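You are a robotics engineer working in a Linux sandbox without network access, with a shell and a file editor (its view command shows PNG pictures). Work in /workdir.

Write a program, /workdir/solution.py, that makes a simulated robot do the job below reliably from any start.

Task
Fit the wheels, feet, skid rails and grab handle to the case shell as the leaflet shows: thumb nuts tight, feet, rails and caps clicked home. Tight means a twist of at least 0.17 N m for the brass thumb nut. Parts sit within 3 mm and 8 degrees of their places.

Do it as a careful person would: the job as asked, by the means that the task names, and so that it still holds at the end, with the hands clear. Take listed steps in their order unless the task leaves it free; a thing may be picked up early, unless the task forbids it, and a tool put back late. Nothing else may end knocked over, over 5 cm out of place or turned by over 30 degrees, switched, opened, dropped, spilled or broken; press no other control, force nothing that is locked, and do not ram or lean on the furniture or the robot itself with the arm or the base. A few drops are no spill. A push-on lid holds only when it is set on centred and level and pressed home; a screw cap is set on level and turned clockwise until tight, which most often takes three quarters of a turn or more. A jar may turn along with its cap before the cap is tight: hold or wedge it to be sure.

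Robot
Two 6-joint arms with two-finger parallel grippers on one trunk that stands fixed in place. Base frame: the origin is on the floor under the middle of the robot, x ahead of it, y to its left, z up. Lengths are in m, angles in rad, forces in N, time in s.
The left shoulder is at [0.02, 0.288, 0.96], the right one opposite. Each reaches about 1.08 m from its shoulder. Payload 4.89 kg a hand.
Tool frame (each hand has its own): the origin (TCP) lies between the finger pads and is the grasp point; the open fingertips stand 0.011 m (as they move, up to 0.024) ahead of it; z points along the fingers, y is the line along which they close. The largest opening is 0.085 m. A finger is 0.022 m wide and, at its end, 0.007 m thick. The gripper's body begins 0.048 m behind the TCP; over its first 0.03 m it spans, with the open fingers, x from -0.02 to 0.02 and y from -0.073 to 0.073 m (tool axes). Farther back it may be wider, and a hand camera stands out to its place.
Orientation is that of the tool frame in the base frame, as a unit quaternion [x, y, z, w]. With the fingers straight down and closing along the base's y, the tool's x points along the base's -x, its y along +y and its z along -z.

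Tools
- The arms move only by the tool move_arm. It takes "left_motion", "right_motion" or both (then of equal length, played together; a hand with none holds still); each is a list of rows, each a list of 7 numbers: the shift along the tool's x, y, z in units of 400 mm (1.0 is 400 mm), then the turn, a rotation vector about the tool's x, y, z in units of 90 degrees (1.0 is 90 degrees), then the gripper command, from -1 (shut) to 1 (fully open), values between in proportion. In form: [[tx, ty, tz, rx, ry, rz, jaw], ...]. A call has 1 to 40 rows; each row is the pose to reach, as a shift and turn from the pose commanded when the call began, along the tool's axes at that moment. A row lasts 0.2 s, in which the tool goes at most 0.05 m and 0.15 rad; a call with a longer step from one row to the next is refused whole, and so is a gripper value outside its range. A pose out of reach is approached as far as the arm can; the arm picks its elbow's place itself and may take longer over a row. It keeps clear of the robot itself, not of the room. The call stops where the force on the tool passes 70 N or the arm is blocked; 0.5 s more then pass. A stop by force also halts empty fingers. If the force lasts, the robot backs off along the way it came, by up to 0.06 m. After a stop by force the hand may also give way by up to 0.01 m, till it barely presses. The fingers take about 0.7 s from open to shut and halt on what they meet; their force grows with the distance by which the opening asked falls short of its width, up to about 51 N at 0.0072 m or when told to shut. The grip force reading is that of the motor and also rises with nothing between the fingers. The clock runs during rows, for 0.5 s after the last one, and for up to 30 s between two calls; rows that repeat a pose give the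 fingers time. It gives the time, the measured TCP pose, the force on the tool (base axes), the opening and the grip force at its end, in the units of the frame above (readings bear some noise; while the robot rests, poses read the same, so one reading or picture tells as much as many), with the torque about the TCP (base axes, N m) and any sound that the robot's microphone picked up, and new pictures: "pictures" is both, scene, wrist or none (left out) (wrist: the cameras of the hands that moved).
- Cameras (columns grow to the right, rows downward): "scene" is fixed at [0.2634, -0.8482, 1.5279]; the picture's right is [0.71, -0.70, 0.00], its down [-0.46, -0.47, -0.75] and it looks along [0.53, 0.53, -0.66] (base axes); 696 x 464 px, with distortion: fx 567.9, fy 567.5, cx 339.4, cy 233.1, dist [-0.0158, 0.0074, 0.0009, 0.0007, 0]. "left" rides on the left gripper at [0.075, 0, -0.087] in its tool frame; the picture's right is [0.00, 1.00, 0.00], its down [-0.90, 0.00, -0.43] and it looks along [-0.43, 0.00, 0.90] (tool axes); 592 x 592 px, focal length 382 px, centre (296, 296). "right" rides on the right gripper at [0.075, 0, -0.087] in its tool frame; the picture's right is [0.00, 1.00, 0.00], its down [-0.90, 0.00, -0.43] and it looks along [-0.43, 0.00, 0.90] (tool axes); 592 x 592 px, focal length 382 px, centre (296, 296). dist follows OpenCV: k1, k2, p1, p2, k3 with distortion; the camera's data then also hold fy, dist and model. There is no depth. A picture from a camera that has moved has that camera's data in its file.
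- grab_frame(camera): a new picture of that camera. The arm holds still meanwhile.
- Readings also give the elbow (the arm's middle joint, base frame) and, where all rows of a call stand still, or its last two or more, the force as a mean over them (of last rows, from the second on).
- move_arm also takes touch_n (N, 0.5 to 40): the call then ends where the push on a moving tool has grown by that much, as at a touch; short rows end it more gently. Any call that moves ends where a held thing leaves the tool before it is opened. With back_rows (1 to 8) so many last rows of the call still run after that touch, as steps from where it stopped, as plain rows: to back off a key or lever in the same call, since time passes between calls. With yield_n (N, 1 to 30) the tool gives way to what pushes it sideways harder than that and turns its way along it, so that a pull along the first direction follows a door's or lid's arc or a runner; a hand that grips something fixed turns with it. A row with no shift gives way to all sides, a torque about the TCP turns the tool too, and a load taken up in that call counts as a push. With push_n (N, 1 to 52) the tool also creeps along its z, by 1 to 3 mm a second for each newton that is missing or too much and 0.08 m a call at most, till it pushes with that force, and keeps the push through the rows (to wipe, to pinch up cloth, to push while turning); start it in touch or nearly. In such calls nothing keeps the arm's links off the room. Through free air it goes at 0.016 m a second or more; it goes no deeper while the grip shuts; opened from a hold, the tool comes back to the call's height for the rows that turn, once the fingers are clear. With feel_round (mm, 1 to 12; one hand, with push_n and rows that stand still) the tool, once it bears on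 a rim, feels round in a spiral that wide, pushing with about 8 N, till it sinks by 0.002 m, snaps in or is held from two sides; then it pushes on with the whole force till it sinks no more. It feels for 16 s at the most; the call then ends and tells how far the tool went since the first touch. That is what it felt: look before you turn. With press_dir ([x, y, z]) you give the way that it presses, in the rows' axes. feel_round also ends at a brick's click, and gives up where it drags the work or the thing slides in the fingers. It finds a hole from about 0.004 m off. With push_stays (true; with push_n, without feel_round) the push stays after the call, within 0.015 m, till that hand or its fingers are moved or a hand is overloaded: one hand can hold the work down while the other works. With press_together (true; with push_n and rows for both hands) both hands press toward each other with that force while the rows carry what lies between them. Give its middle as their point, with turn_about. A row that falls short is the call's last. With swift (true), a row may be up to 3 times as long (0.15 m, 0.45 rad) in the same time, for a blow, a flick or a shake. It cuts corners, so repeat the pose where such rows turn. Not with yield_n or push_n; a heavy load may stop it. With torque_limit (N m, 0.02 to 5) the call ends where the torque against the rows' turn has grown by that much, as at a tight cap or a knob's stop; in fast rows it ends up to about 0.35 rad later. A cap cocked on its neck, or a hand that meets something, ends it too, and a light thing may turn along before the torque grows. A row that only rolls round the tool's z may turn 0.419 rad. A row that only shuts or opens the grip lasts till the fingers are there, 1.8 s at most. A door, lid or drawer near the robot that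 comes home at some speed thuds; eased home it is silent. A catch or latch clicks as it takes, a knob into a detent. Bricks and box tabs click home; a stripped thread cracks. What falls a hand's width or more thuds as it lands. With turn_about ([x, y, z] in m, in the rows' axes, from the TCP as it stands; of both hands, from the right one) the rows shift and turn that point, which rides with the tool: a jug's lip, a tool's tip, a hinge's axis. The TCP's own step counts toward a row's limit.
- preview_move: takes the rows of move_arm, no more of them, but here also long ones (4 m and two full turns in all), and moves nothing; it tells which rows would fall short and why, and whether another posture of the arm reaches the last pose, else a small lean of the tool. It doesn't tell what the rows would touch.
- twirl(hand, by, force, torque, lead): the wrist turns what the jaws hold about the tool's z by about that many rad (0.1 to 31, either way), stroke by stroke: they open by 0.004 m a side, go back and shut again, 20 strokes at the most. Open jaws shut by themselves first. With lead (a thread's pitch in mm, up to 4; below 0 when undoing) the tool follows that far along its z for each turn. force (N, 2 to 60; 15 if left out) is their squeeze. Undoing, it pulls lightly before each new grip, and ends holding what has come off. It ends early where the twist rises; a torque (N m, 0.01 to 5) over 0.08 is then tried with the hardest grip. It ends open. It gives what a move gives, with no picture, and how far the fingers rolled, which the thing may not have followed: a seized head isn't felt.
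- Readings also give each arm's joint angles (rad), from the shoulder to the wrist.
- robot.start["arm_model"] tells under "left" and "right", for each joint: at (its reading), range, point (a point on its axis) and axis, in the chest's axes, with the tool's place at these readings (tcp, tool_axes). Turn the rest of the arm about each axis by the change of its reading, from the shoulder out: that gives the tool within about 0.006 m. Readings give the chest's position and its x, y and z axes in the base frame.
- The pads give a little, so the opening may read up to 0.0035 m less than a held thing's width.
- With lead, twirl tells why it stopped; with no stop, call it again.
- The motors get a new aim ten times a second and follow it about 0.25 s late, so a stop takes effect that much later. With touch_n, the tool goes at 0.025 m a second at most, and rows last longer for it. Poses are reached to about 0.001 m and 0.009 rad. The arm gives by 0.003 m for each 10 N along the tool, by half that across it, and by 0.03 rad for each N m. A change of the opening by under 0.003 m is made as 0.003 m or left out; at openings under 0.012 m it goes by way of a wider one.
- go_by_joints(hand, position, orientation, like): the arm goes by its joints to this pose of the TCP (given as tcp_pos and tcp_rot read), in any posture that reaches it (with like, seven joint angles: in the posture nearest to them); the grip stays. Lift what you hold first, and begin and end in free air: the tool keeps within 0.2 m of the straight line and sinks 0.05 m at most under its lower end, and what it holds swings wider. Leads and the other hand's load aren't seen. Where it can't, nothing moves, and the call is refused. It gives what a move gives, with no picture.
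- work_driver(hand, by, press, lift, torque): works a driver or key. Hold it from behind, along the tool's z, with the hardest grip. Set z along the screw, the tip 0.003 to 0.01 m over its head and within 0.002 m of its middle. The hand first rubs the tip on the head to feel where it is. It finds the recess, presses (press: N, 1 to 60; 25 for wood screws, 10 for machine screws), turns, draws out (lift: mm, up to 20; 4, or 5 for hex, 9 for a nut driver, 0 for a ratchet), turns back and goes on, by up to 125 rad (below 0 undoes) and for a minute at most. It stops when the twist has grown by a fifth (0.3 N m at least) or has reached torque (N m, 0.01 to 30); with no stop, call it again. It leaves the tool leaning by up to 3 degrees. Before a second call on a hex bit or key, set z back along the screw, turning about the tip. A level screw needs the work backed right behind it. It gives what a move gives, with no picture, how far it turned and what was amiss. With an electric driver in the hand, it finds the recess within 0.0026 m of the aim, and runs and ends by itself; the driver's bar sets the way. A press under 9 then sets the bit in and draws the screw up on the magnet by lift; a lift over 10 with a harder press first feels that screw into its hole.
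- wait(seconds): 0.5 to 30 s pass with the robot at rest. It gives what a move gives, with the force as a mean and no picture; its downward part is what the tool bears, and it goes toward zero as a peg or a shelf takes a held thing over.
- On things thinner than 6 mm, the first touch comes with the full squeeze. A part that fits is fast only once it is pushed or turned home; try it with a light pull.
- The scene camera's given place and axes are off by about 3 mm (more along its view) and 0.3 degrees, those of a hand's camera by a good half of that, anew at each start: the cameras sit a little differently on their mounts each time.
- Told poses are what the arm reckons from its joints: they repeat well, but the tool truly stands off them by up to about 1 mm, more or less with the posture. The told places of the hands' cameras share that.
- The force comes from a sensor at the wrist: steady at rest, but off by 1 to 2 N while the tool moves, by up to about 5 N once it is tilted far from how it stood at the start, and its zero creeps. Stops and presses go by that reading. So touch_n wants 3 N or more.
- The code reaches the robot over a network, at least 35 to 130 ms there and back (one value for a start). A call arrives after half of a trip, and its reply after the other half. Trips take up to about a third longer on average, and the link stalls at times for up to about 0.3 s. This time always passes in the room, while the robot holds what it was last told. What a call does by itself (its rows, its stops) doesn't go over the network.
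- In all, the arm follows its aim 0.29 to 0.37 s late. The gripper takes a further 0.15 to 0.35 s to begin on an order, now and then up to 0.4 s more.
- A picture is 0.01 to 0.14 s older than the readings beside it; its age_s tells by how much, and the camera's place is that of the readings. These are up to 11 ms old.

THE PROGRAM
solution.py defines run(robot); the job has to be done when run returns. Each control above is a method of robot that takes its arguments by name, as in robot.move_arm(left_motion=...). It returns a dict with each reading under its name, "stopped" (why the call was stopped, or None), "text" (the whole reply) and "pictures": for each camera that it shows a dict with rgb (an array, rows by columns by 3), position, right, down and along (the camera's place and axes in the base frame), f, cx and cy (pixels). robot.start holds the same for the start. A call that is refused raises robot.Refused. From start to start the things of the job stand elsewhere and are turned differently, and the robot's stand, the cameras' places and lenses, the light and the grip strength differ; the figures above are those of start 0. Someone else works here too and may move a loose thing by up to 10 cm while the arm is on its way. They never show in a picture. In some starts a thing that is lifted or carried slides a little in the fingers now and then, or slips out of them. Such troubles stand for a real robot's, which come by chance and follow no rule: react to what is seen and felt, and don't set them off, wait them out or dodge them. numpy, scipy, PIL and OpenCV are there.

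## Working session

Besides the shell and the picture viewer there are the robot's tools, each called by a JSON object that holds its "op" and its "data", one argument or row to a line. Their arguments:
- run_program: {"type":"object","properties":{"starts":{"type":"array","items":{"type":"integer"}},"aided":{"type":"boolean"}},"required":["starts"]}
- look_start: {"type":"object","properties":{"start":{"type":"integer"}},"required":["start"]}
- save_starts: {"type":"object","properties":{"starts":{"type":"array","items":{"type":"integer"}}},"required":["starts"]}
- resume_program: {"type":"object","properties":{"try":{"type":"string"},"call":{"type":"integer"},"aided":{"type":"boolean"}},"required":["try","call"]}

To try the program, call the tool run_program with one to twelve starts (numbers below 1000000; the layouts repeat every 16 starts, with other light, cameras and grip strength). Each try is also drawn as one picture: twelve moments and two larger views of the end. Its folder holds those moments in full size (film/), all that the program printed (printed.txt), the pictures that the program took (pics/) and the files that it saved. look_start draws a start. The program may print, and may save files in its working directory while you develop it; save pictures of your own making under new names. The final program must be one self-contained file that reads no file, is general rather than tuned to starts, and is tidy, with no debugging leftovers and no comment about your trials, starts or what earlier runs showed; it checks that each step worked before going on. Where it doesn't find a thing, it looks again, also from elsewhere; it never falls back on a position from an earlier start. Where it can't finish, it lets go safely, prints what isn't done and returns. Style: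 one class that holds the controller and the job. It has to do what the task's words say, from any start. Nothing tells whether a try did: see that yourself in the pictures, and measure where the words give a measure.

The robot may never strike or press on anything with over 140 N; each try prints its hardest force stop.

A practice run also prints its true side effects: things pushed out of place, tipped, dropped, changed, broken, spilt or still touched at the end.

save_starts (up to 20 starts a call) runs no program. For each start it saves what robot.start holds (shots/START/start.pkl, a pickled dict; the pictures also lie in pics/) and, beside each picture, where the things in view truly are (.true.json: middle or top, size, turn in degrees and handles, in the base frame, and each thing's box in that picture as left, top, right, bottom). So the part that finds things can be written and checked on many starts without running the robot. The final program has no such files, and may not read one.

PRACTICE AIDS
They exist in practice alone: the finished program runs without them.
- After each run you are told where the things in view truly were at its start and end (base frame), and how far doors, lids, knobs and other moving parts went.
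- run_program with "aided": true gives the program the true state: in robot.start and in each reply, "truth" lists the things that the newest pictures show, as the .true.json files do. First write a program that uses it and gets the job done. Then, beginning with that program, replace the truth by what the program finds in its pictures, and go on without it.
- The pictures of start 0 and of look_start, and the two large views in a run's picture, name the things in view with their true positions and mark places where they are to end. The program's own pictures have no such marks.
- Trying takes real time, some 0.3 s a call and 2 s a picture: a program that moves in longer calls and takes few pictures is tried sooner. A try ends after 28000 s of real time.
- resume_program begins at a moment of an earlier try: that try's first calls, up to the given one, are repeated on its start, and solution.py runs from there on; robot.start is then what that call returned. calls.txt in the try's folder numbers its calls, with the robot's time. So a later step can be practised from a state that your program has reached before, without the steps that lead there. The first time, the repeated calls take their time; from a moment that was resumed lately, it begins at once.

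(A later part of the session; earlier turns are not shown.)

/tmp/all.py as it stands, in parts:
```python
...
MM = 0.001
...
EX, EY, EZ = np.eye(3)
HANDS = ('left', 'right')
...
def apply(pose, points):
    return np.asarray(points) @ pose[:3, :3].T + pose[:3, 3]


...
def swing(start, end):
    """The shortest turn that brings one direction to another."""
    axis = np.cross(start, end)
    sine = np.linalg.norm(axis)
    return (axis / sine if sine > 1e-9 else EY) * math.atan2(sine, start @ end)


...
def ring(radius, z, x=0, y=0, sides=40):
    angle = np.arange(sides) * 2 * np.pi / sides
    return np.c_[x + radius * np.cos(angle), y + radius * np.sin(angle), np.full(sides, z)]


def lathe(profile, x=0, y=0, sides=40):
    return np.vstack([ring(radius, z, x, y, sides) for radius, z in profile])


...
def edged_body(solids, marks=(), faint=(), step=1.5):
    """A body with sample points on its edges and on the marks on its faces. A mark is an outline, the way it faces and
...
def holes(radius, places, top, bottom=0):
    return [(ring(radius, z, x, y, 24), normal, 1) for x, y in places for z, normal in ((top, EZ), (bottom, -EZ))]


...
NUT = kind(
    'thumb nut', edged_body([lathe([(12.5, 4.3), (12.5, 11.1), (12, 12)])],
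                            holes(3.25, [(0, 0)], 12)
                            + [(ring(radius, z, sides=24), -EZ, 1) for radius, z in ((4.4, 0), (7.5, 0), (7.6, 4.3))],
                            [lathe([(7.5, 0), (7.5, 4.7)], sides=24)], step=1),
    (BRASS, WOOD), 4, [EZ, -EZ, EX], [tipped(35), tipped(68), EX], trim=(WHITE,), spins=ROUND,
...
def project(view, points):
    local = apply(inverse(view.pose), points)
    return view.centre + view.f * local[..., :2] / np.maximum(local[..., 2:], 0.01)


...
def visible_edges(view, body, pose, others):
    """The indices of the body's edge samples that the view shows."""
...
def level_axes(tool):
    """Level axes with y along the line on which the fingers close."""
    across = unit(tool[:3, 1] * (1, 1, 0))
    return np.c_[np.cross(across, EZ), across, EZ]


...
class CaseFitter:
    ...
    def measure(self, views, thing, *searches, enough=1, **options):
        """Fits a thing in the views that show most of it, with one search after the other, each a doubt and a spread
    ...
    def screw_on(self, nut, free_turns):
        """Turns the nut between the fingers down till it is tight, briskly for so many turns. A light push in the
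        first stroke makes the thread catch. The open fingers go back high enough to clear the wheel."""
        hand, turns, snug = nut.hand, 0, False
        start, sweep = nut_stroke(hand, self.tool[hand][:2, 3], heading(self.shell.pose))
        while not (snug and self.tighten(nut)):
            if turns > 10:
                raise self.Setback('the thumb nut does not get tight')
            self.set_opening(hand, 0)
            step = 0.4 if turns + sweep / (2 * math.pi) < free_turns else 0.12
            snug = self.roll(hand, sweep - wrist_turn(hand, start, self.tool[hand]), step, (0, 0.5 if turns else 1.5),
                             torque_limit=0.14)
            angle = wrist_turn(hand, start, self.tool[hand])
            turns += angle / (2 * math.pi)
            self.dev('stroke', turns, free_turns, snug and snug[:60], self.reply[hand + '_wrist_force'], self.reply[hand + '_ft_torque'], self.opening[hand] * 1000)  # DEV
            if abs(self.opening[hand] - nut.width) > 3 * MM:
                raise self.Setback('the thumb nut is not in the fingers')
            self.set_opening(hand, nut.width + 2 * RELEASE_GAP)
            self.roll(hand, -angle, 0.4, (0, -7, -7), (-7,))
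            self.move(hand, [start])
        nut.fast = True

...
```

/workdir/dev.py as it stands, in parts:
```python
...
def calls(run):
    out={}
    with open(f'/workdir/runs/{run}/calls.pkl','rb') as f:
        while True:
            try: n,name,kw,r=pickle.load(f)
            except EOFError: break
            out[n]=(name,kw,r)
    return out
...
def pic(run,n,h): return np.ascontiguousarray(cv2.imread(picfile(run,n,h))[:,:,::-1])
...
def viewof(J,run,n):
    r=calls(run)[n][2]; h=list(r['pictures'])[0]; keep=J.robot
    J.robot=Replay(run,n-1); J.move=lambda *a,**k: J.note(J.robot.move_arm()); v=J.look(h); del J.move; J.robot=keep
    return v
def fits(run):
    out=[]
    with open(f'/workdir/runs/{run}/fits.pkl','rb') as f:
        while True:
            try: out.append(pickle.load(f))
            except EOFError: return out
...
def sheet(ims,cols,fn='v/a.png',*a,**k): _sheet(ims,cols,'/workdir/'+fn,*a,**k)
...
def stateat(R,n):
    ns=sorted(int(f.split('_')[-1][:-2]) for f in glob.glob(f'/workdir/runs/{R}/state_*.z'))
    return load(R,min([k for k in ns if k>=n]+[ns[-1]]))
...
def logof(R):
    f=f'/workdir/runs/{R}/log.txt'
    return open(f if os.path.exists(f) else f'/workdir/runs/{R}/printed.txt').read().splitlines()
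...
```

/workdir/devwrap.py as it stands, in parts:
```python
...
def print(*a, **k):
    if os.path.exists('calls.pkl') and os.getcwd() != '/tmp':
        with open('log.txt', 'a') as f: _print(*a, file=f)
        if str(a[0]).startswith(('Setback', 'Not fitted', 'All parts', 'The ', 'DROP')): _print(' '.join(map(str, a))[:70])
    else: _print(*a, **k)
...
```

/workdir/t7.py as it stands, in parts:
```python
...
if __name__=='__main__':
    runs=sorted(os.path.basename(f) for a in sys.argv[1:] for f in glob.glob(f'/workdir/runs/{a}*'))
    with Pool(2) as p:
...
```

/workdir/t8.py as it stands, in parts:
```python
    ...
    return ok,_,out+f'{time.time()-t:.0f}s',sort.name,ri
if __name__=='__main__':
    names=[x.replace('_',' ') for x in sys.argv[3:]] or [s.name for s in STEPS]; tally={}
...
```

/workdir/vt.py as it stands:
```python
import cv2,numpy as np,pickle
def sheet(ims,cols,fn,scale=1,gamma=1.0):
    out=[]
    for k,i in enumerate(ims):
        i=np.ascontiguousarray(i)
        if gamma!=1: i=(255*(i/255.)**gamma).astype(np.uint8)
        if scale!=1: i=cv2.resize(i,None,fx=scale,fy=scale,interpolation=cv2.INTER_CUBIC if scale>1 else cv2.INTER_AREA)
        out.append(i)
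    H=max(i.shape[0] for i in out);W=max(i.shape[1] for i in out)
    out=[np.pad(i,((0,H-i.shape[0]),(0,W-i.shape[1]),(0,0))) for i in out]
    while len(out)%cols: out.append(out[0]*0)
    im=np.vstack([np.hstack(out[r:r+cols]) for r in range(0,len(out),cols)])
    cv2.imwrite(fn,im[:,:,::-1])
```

```bash
cd /workdir; grep -B9 "has tilted" runs/034_start78/log.txt | grep "in hand\|gripped\|down thumb\|Setback\|plan\|off " | cut -c1-150 | head -50; echo; grep -B9 "has tilted" runs/034_start76/log.txt runs/034_start81/log.txt -h | grep "in hand\|gripped\|down thumb\|Setback\|plan\|off " | cut -c1-150 | head -40
```

```text
[131 414s] plan thumb nut right 0.0 lean 0.0
[136 436s] gripped thumb nut e0.93 c1.00 [-0.37 -0.76 -0.39] [-0.43  0.4   0.05] open 24.8
[139 446s] in hand thumb nut e0.73 c0.98 [-1.3  -1.1  -1.22] [0.14 4.47 0.03] open 24.8
[141 450s] in hand thumb nut e0.80 c0.97 [-0.14 -0.22  0.01] [0.03 0.47 0.01] open 24.8
Setback: the thumb nut has tilted in the fingers
[218 701s] plan thumb nut right 0.0 lean 0.0
[224 720s] gripped thumb nut e0.95 c0.99 [ 0.19 -1.04 -0.13] [-0.08  0.09 -0.09] open 24.4
[227 730s] in hand thumb nut e0.77 c0.98 [-1.78 -0.79 -1.51] [0.2  4.78 0.02] open 24.4
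[229 734s] in hand thumb nut e0.80 c0.99 [0.11 0.04 0.04] [ 0.01  0.45 -0.02] open 24.4
Setback: the thumb nut has tilted in the fingers
[302 982s] plan thumb nut right 0.0 lean 0.0
[308 1004s] gripped thumb nut e0.89 c0.98 [-0.45 -1.71 -0.46] [-0.16  0.11 -0.03] open 24.8
[311 1014s] in hand thumb nut e0.72 c0.98 [-1.04 -1.29 -0.91] [-0.18  4.05  0.06] open 24.8
[313 1018s] in hand thumb nut e0.79 c0.96 [-0.46 -0.32  0.  ] [-0.07  0.69  0.  ] open 24.8
Setback: the thumb nut has tilted in the fingers
[336 1112s] plan thumb nut right 0.001 lean 0.0
[341 1132s] gripped thumb nut e0.88 c0.99 [-0.04 -1.48 -0.27] [-0.15 -0.12  0.21] open 24.8
[344 1142s] in hand thumb nut e0.72 c0.94 [-0.14 -1.36  0.14] [-0.91  3.84 -0.  ] open 24.8
[346 1147s] in hand thumb nut e0.78 c0.93 [-0.22 -0.12 -0.62] [ 0.09  0.04 -0.02] open 24.8
Setback: the thumb nut has tilted in the fingers
[370 1249s] plan thumb nut right 0.0 lean 0.0
[375 1270s] gripped thumb nut e0.92 c0.99 [-0.08 -0.25 -0.23] [-0.07  0.07  0.29] open 24.8
[378 1279s] in hand thumb nut e0.78 c0.98 [-1.22 -0.85 -1.05] [0.24 4.48 0.02] open 24.8
[380 1284s] in hand thumb nut e0.80 c0.97 [-0.06 -0.15 -0.24] [-0.   0.2  0. ] open 24.8
Setback: the thumb nut has tilted in the fingers
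[404 1381s] plan thumb nut right 0.002 lean 0.0
[409 1401s] gripped thumb nut e0.91 c0.99 [ 0.03 -0.82 -0.25] [-0.1   0.17 -0.39] open 24.8
[412 1410s] in hand thumb nut e0.75 c0.98 [-0.74 -1.51 -1.28] [0.04 4.27 0.02] open 24.8
[414 1415s] in hand thumb nut e0.79 c0.99 [-0.6   0.07  0.2 ] [-0.    0.7   0.01] open 24.8
Setback: the thumb nut has tilted in the fingers
[437 1509s] plan thumb nut right 0.0 lean 0.0
[442 1530s] gripped thumb nut e0.91 c0.99 [ 0.19 -0.76 -0.35] [-0.12  0.19 -0.15] open 24.8
[444 1539s] in hand thumb nut e0.74 c0.98 [-1.22 -1.31 -1.26] [0.01 4.58 0.02] open 24.8
[446 1543s] in hand thumb nut e0.78 c0.98 [-0.2  -0.14 -0.09] [-0.12  0.41  0.01] open 24.8
Setback: the thumb nut has tilted in the fingers

[148 494s] plan thumb nut right 0.0 lean 0.0
[153 520s] gripped thumb nut e0.94 c1.00 [-0.04 -0.75  0.11] [-0.1   0.14  0.03] open 24.8
[156 529s] in hand thumb nut e0.78 c0.99 [-1.53 -1.13 -0.64] [ 0.65  4.81 -0.  ] open 24.8
[158 534s] in hand thumb nut e0.79 c0.99 [-0.13  0.11 -0.23] [-0.07  0.24  0.01] open 24.8
Setback: the thumb nut has tilted in the fingers
[183 634s] plan thumb nut right 0.0 lean 0.0
[188 654s] gripped thumb nut e0.89 c0.99 [-0.57 -0.64  0.25] [-0.5   0.29 -0.06] open 24.8
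[191 664s] in hand thumb nut e0.79 c0.99 [-1.63 -1.45 -0.78] [ 0.39  4.76 -0.03] open 24.8
[193 668s] in hand thumb nut e0.80 c0.99 [-0.46 -0.1   0.05] [-0.16  0.45  0.01] open 24.8
Setback: the thumb nut has tilted in the fingers
[227 813s] gripped thumb nut e0.94 c0.99 [ 0.07 -0.85  0.28] [0.01 0.24 0.08] open 24.8
[230 823s] in hand thumb nut e0.93 c0.98 [-0.88 -1.39  0.54] [-0.06  0.3   0.04] open 24.8
[232 827s] in hand thumb nut e0.91 c0.99 [-0.06 -0.31 -0.04] [-0.09  0.03  0.02] open 24.8
[234 829s] off [-0.18  0.25  9.76]
[235 830s] down thumb nut stopped in row 3 TOUCH [-0.83  0.01  7.16]
[237 833s] in hand thumb nut e0.79 c0.97 [-1.95  0.36  1.65] [ 1.5   7.79 -0.06] open 23.5
Setback: the thumb nut has tilted in the fingers
[262 932s] plan thumb nut right 0.0 lean 0.0
[267 952s] gripped thumb nut e0.93 c1.00 [-0.33 -0.5   0.28] [ 0.01 -0.21  0.24] open 23.5
[269 960s] in hand thumb nut e0.68 c0.99 [-1.16 -1.21 -0.01] [0.21 4.31 0.01] open 23.5
[271 965s] in hand thumb nut e0.76 c0.99 [-0.32 -0.13 -0.61] [-0.06 -0.17 -0.04] open 23.5
Setback: the thumb nut has tilted in the fingers
[118 346s] plan thumb nut right 0.0 lean 0.0
[123 368s] gripped thumb nut e0.92 c1.00 [ 0.83  1.23 -0.44] [-0.02  0.69 -0.05] open 24.4
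[126 378s] in hand thumb nut e0.69 c0.97 [-0.08  1.49 -0.22] [ 0.72  4.28 -0.02] open 24.4
[128 382s] in hand thumb nut e0.77 c0.97 [-1.18  0.   -1.06] [-0.27  0.84  0.03] open 24.4
Setback: the thumb nut has tilted in the fingers
```

```bash
cd /workdir && cat > fin.py <<'EOF'
"""fin.py RUN: the closing inspection picture of each try, and its counts"""
from dev import *
ims=[]
for d in sorted(glob.glob(f'/workdir/runs/{sys.argv[1]}_*'),key=lambda d:int(d.split('start')[-1])):
    R=os.path.basename(d); c=calls(R); L=logof(R)
    n=max(m for m in c if c[m][0]!='start' and c[m][2]['pictures']); h=list(c[n][2]['pictures'])[0]
    im=(255*(pic(R,n,h)/255.)**0.7).astype(np.uint8)[:480,56:536]; im=cv2.resize(im,(390,390),interpolation=cv2.INTER_AREA); cv2.putText(im,R.split('start')[1],(4,20),0,0.7,(255,0,0),2); ims.append(im)
    tw=[round(float(a.split()[3])-float(a.split()[4]),2) for a,b in zip(L,L[1:]) if 'twist' in a and 'twist' not in b and 'stroke' not in b]
    print(R,'snaps',sum('heard: snap' in l for l in L),'other sounds',sum('heard' in l and 'snap' not in l for l in L),'twists',tw,'nut downs',sum('down thumb' in l for l in L),'max force',max(round(float(np.linalg.norm(r[h+'_wrist_force']))) for _,_,r in c.values() for h in HANDS))
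sheet(ims,4)
EOF
python fin.py 034
```

```text
034_start72 snaps 6 other sounds 0 twists [0.27, 0.31, 0.31, 0.33] nut downs 8 max force 29
034_start73 snaps 6 other sounds 0 twists [0.28, 0.28, 0.38, 0.28] nut downs 8 max force 36
034_start74 snaps 6 other sounds 0 twists [0.32, 0.28, 0.27, 0.29] nut downs 8 max force 28
034_start75 snaps 6 other sounds 0 twists [0.28, 0.3, 0.29, 0.31] nut downs 5 max force 31
034_start76 snaps 6 other sounds 1 twists [0.35, 0.29, 0.33, 0.3] nut downs 15 max force 29
034_start77 snaps 6 other sounds 0 twists [0.31, 0.3, 0.34, 0.35] nut downs 9 max force 31
034_start78 snaps 6 other sounds 0 twists [0.28, 0.33, 0.28, 0.32] nut downs 12 max force 31
034_start79 snaps 6 other sounds 0 twists [0.34, 0.28, 0.27, 0.31] nut downs 6 max force 29
034_start80 snaps 6 other sounds 0 twists [0.29, 0.35, 0.3, 0.29] nut downs 5 max force 29
034_start81 snaps 6 other sounds 0 twists [0.3, 0.33, 0.3, 0.28] nut downs 6 max force 35
034_start82 snaps 6 other sounds 0 twists [0.28, 0.29, 0.32, 0.31] nut downs 8 max force 29
034_start83 snaps 6 other sounds 0 twists [0.29, 0.27, 0.27, 0.31] nut downs 7 max force 27
```

View /workdir/v/a.png

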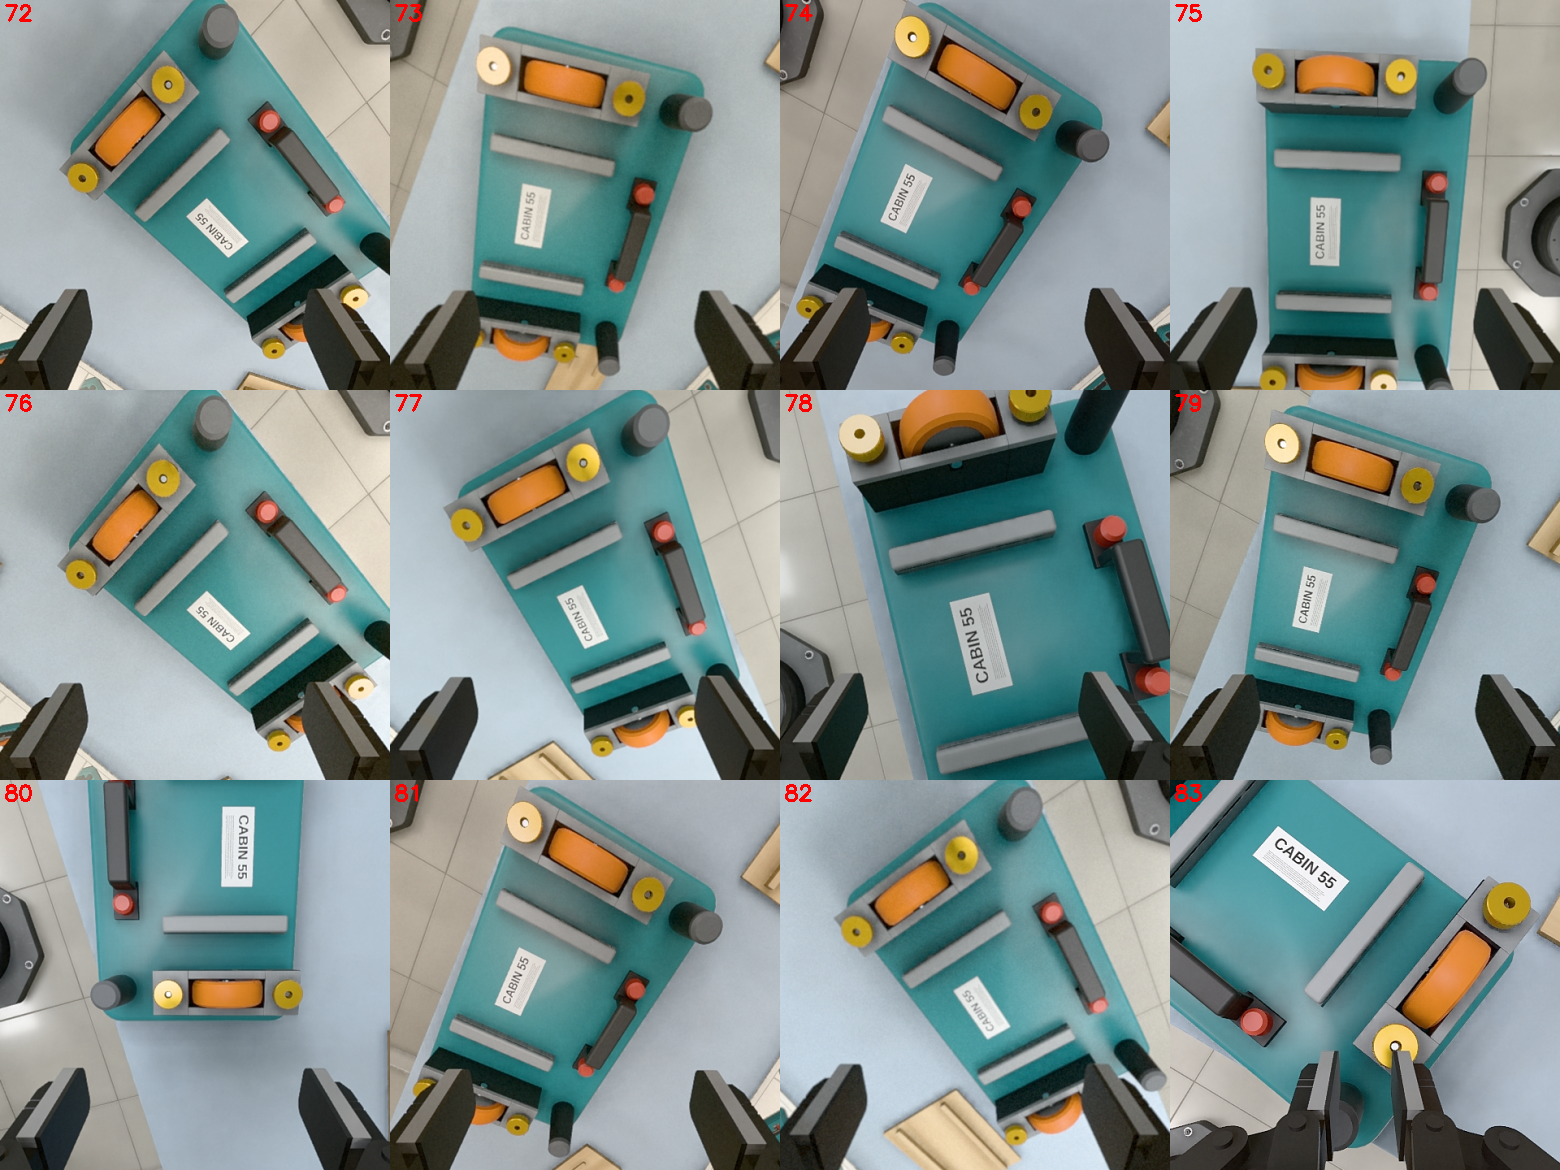

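```bash
cd /workdir && cat > q.py <<'EOF'
from dev import *
ims=[]
for R,ns in (('034_start78',(136,139,141)),('034_start76',(156,230,237)),('034_start81',(123,126))):
    for n,tag,name,h,W,pose,start,cam in fits(R):
        if n in ns and name=='thumb nut' and tag in('gripped','in hand'):
            im=pic(R,n,h); c=np.array([296,225]); lo=(W.mean(0)-65).astype(int); im=cv2.resize(im[lo[1]:lo[1]+130,lo[0]:lo[0]+130],None,fx=3,fy=3,interpolation=cv2.INTER_CUBIC)
            for p in ((W-lo+.5)*3-.5).round().astype(int): im[p[1]:p[1]+2,p[0]:p[0]+2]=(0,0,255)
            cv2.putText(im,f'{R[-2:]} {n} {tag}',(3,16),0,0.55,(255,0,0),2); ims.append(im)
sheet(ims,4)
EOF
python q.py
```

```text
(no output)
```

View /workdir/v/a.png

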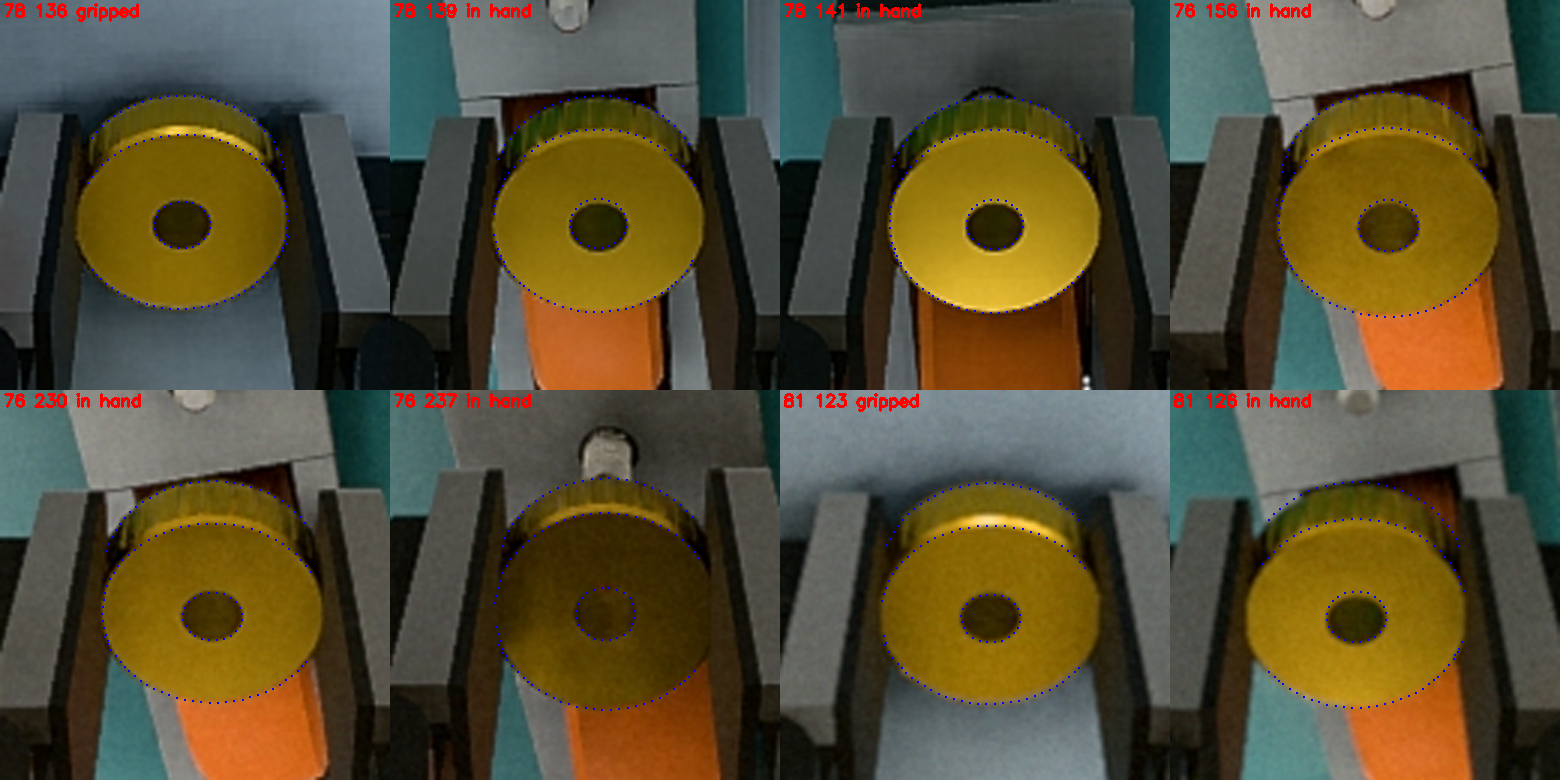

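```bash
cd /workdir && cat > q.py <<'EOF'
from dev import *
from multiprocessing import Pool
base=holes(3.25,[(0,0)],12)+[(ring(radius,z,sides=24),-EZ,1) for radius,z in ((4.4,0),(7.5,0),(7.6,4.3))]
hub=[lathe([(7.5,0),(7.5,4.7)],sides=24)]
soft=[lathe([(12.5,4.3),(12.5,11.1),(12.05,11.9),(11.87,12)])]
V={'old':NUT.body,
   'soft':edged_body(soft,base,hub,step=1),
   'soft+top.3':edged_body(soft,base+[(ring(12,12),EZ,0.3)],hub,step=1)}
def one(R):
    out=[]; F=[f for f in fits(R) if f[2]=='thumb nut']
    for a,b in zip(F,F[1:]):
        if a[1]=='gripped' and b[1]=='in hand':
            J=stateat(R,b[0]); J.held=None; J.fitted=[p for p in J.fitted if p.sort is not NUT]; J.loose=[]
            view=viewof(J,R,b[0]); row=[]
            for name,body in V.items():
                sort=Record(**{**vars(NUT),'body':body}); part=Record(sort=sort,pose=b[6])
                pose,match=J.measure([view],part,((0.4,0.4,0.3,0.4,0.6,0.4),4),((1,0.5,4,0.5,2,0.5),12),((3,0.5,6,0.5,5,0.5),30),axes=level_axes(view.tool),centre=apply(view.tool,EZ*15*MM))
                ax=level_axes(view.tool)
                row.append([math.degrees((ax.T@swing(EZ,pose[:3,2]))[1]),*(ax.T@(pose[:3,3]-b[6][:3,3])*1000),match])
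            out.append((R[-2:],b[0],np.array(row)))
    return out
if __name__=='__main__':
    runs=sorted(os.path.basename(f) for a in ('034','029','028') for f in glob.glob(f'/workdir/runs/{a}*'))
    with Pool(2) as p: O=[o for l in p.map(one,runs) for o in l]
    A=np.array([o[2] for o in O]); print(len(A))
    for k,name in enumerate(V):
        t=A[:,k,0]; print(name,'tilt pct',np.percentile(t,[1,10,50,90,95,99]).round(1),'>3:',(abs(t)>3).sum(),'shift med',np.median(A[:,k,1:4],0).round(2),'sd',A[:,k,1:4].std(0).round(2),'match',np.percentile(A[:,k,4],[5,50]).round(2))
    for r,n,row in O:
        if (abs(row[:,0])>2).any(): print(r,n,row[:,0].round(1),row[:,4].round(2))
EOF
time python q.py
```

```text
155
old tilt pct [-89.7  -4.   -0.1   0.4   0.5   1. ] >3: 19 shift med [ 0.03  0.05 -0.01] sd [0.71 0.68 0.54] match [0.83 0.94]
soft tilt pct [-89.7  -1.   -0.3   0.2   0.4   1.1] >3: 9 shift med [0.07 0.05 0.03] sd [0.66 0.68 1.  ] match [0.85 0.95]
soft+top.3 tilt pct [-89.7  -0.7  -0.1   0.3   0.5   1.1] >3: 8 shift med [0.04 0.05 0.03] sd [0.58 0.68 0.84] match [0.84 0.95]
60 289 [-169.4 -169.4 -169.4] [0.84 0.84 0.84]
60 417 [-35.1 -35.2 -35.1] [0.97 0.97 0.97]
60 430 [-4.9 -0.4 -0.1] [0.87 0.97 0.97]
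62 291 [-1.8 -3.8 -3.8] [0.85 0.94 0.88]
69 232 [-1.  -8.5 -1. ] [0.85 0.86 0.83]
69 376 [-88.8 -88.7 -88.7] [0.78 0.79 0.79]
76 156 [-4.8 -0.7 -0.2] [0.89 0.94 0.94]
76 191 [-4.7 -0.6 -0.2] [0.89 0.97 0.97]
76 269 [-4.3 -0.4 -0.1] [0.84 0.96 0.96]
76 513 [-90.9 -90.9 -90.9] [0.85 0.85 0.85]
76 526 [-35.3 -35.6 -35.4] [0.96 0.96 0.96]
78 139 [-4.5 -0.1  0.1] [0.85 0.94 0.95]
78 227 [-5.  -0.2 -0.1] [0.87 0.96 0.96]
78 311 [-4.3 -0.1 -0. ] [0.85 0.97 0.96]
78 344 [-4.1 -0.8 -0.4] [0.83 0.91 0.91]
78 378 [-4.2  0.2  0.4] [0.88 0.93 0.93]
78 412 [-4.   0.   0.2] [0.87 0.94 0.95]
78 444 [-4.5  0.3  0.4] [0.86 0.95 0.95]
78 476 [-3.1  0.5  0.7] [0.83 0.91 0.9 ]
78 532 [-2.4 -3.8 -3.9] [0.85 0.91 0.88]
79 393 [69. 69. 69.] [0.84 0.84 0.84]
81 126 [-4.2 -0.7 -0.1] [0.83 0.95 0.93]
81 214 [-2.3 -1.  -1. ] [0.91 0.95 0.93]
real	0m18.488s
user	0m34.925s
sys	0m0.515s
```

```bash
cd /workdir && cat > q2.py <<'EOF'
from q import *
ims=[]
for R,n in (('028_start62',291),('034_start78',532),('029_start69',232),('034_start81',214)):
    F=[f for f in fits(R) if f[2]=='thumb nut']
    a,b=next((a,b) for a,b in zip(F,F[1:]) if b[0]==n and b[1]=='in hand')
    J=stateat(R,n); J.held=None; J.fitted=[p for p in J.fitted if p.sort is not NUT]; J.loose=[]
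    body=V['soft+top.3']
    for m,pose in ((a[0],a[5]),(n,None)):
        view=viewof(J,R,m)
        if pose is None:
            part=Record(sort=Record(**{**vars(NUT),'body':body}),pose=b[6])
            for s in (((0.4,0.4,0.3,0.4,0.6,0.4),4),((1,0.5,4,0.5,2,0.5),12),((3,0.5,6,0.5,5,0.5),30)):
                p,match=J.measure([view],part,s,axes=level_axes(view.tool),centre=apply(view.tool,EZ*15*MM)); print(R,n,round(match,3),np.degrees(swing(EZ,p[:3,2])).round(1),(p-b[6])[:3,3]*1000)
            pose=p
        W=project(view,apply(pose,body.points[visible_edges(view,body,pose,[])]))
        if m==a[0]: lo=(W.mean(0)-65).astype(int)
        im=cv2.resize(view.rgb[lo[1]:lo[1]+130,lo[0]:lo[0]+130],None,fx=3,fy=3,interpolation=cv2.INTER_CUBIC)
        for p in ((W-lo+.5)*3-.5).round().astype(int): im[p[1]:p[1]+2,p[0]:p[0]+2]=(0,0,255)
        cv2.putText(im,f'{R[-2:]} {m}',(3,16),0,0.55,(255,0,0),2); ims.append(im)
sheet(ims,4)
EOF
python q2.py
```

```text
028_start62 291 0.788 [-1.5 -0.2  0. ] [-0.19 -0.25 -1.1 ]
028_start62 291 0.881 [-3.7 -0.8  0. ] [-0.02 -0.76 -4.96]
028_start62 291 0.882 [-4.  -0.9  0. ] [-0.02 -0.77 -4.84]
034_start78 532 0.787 [ 0.6  1.4 -0. ] [-0.22  0.1  -1.14]
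034_start78 532 0.878 [ 1.8  3.5 -0. ] [-0.67  0.32 -3.33]
034_start78 532 0.895 [ 4.2  7.6 -0. ] [-1.43  0.78 -3.55]
029_start69 232 0.835 [-0.9 -0.6  0. ] [ 0.03 -0.77  0.2 ]
029_start69 232 0.769 [-4.7 -3.1  0. ] [ 1.1  -2.15 -2.7 ]
029_start69 232 0.843 [-9.2 -5.5  0. ] [ 1.82 -3.68 -4.98]
034_start81 214 0.929 [ 0.1  1.  -0. ] [-0.51  1.54 -0.14]
034_start81 214 0.943 [ 0.3  2.2 -0. ] [-1.27  1.65 -0.9 ]
034_start81 214 0.947 [ 0.3  2.4 -0. ] [-1.43  1.67 -1.05]
```

View /workdir/v/a.png

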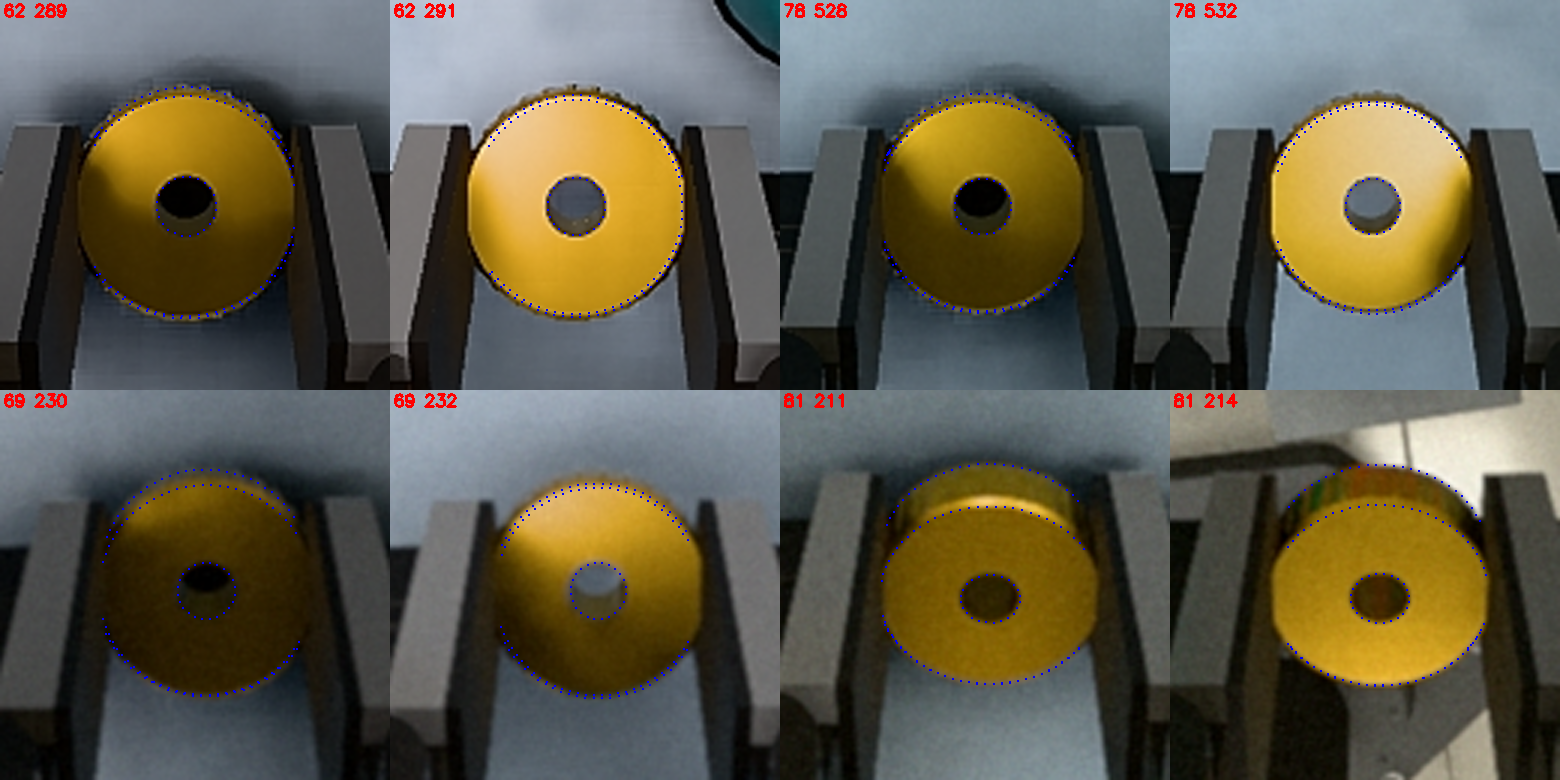

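```bash
cd /workdir && python - <<'EOF'
s=open('q.py').read()
s=s.replace("""   'soft':edged_body(soft,base,hub,step=1),
""","""   'top.5':edged_body(soft,base+[(ring(12,12),EZ,0.5)],hub,step=1),
   'top.5low.3':edged_body(soft,base+[(ring(12,12),EZ,0.5),(ring(12.52,11.1),EZ,0.3)],hub,step=1),
   'top.3low.3':edged_body(soft,base+[(ring(12,12),EZ,0.3),(ring(12.52,11.1),EZ,0.3)],hub,step=1),
   'old+low':edged_body([lathe([(12.5,4.3),(12.5,11.1),(12,12)])],base+[(ring(12.52,11.1),EZ,0.6)],hub,step=1),
""").replace("if (abs(row[:,0])>2).any(): print(r,n,row[:,0].round(1),row[:,4].round(2))","if (abs(row[1:,0])>2).any() and abs(row[0,0])<20 or (abs(row[:,3])>2).any(): print(r,n,row[:,0].round(1),row[:,3].round(1))")
open('q.py','w').write(s)
EOF
python q.py
```

```text
155
old tilt pct [-89.7  -4.   -0.1   0.4   0.5   1. ] >3: 19 shift med [ 0.03  0.05 -0.01] sd [0.71 0.68 0.54] match [0.83 0.94]
top.5 tilt pct [-89.7  -0.6  -0.1   0.4   0.4   0.9] >3: 8 shift med [0.04 0.05 0.06] sd [0.59 0.68 0.7 ] match [0.84 0.95]
top.5low.3 tilt pct [-89.7  -0.6  -0.1   0.4   0.4   1. ] >3: 8 shift med [0.04 0.05 0.05] sd [0.61 0.68 0.85] match [0.85 0.94]
top.3low.3 tilt pct [-89.7  -0.7  -0.1   0.3   0.4   1. ] >3: 8 shift med [0.04 0.05 0.05] sd [0.59 0.68 0.85] match [0.85 0.94]
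old+low tilt pct [-89.7  -0.6  -0.1   0.4   0.5   1. ] >3: 8 shift med [0.03 0.04 0.04] sd [0.59 0.69 0.71] match [0.84 0.93]
soft+top.3 tilt pct [-89.7  -0.7  -0.1   0.3   0.5   1.1] >3: 8 shift med [0.04 0.05 0.03] sd [0.58 0.68 0.84] match [0.84 0.95]
60 430 [-4.9 -0.1  0.  -0.   0.1 -0.1] [1.9 3.2 3.3 3.3 3.3 3.2]
62 291 [-1.8 -3.8 -3.7 -3.7 -3.2 -3.8] [-1.4 -4.9 -5.  -5.  -4.8 -5. ]
74 290 [-0.3 -0.4 -0.5 -0.6 -0.5 -0.5] [-3.  -2.9 -3.  -3.  -3.  -3. ]
78 476 [-3.1 -2.1  0.6  0.6  0.4  0.7] [-0.6 -0.4 -0.5 -0.5 -0.6 -0.2]
78 532 [-2.4 -3.7 -3.7 -3.7 -3.7 -3.9] [-0.3 -3.2 -3.3 -3.3 -3.2 -3.3]
79 342 [-1.  -0.5 -0.6 -0.8 -0.5 -0.7] [2.3 2.5 2.5 2.4 2.5 2.4]
81 214 [-2.3 -2.2 -2.3 -1.  -1.9 -1. ] [-0.9 -0.9 -1.  -0.1 -0.8 -0.1]
81 322 [ 0.2  0.4 -0.3 -0.4  0.3 -0.4] [-0.4 -0.2 -5.7 -5.8 -0.3 -5.7]
```

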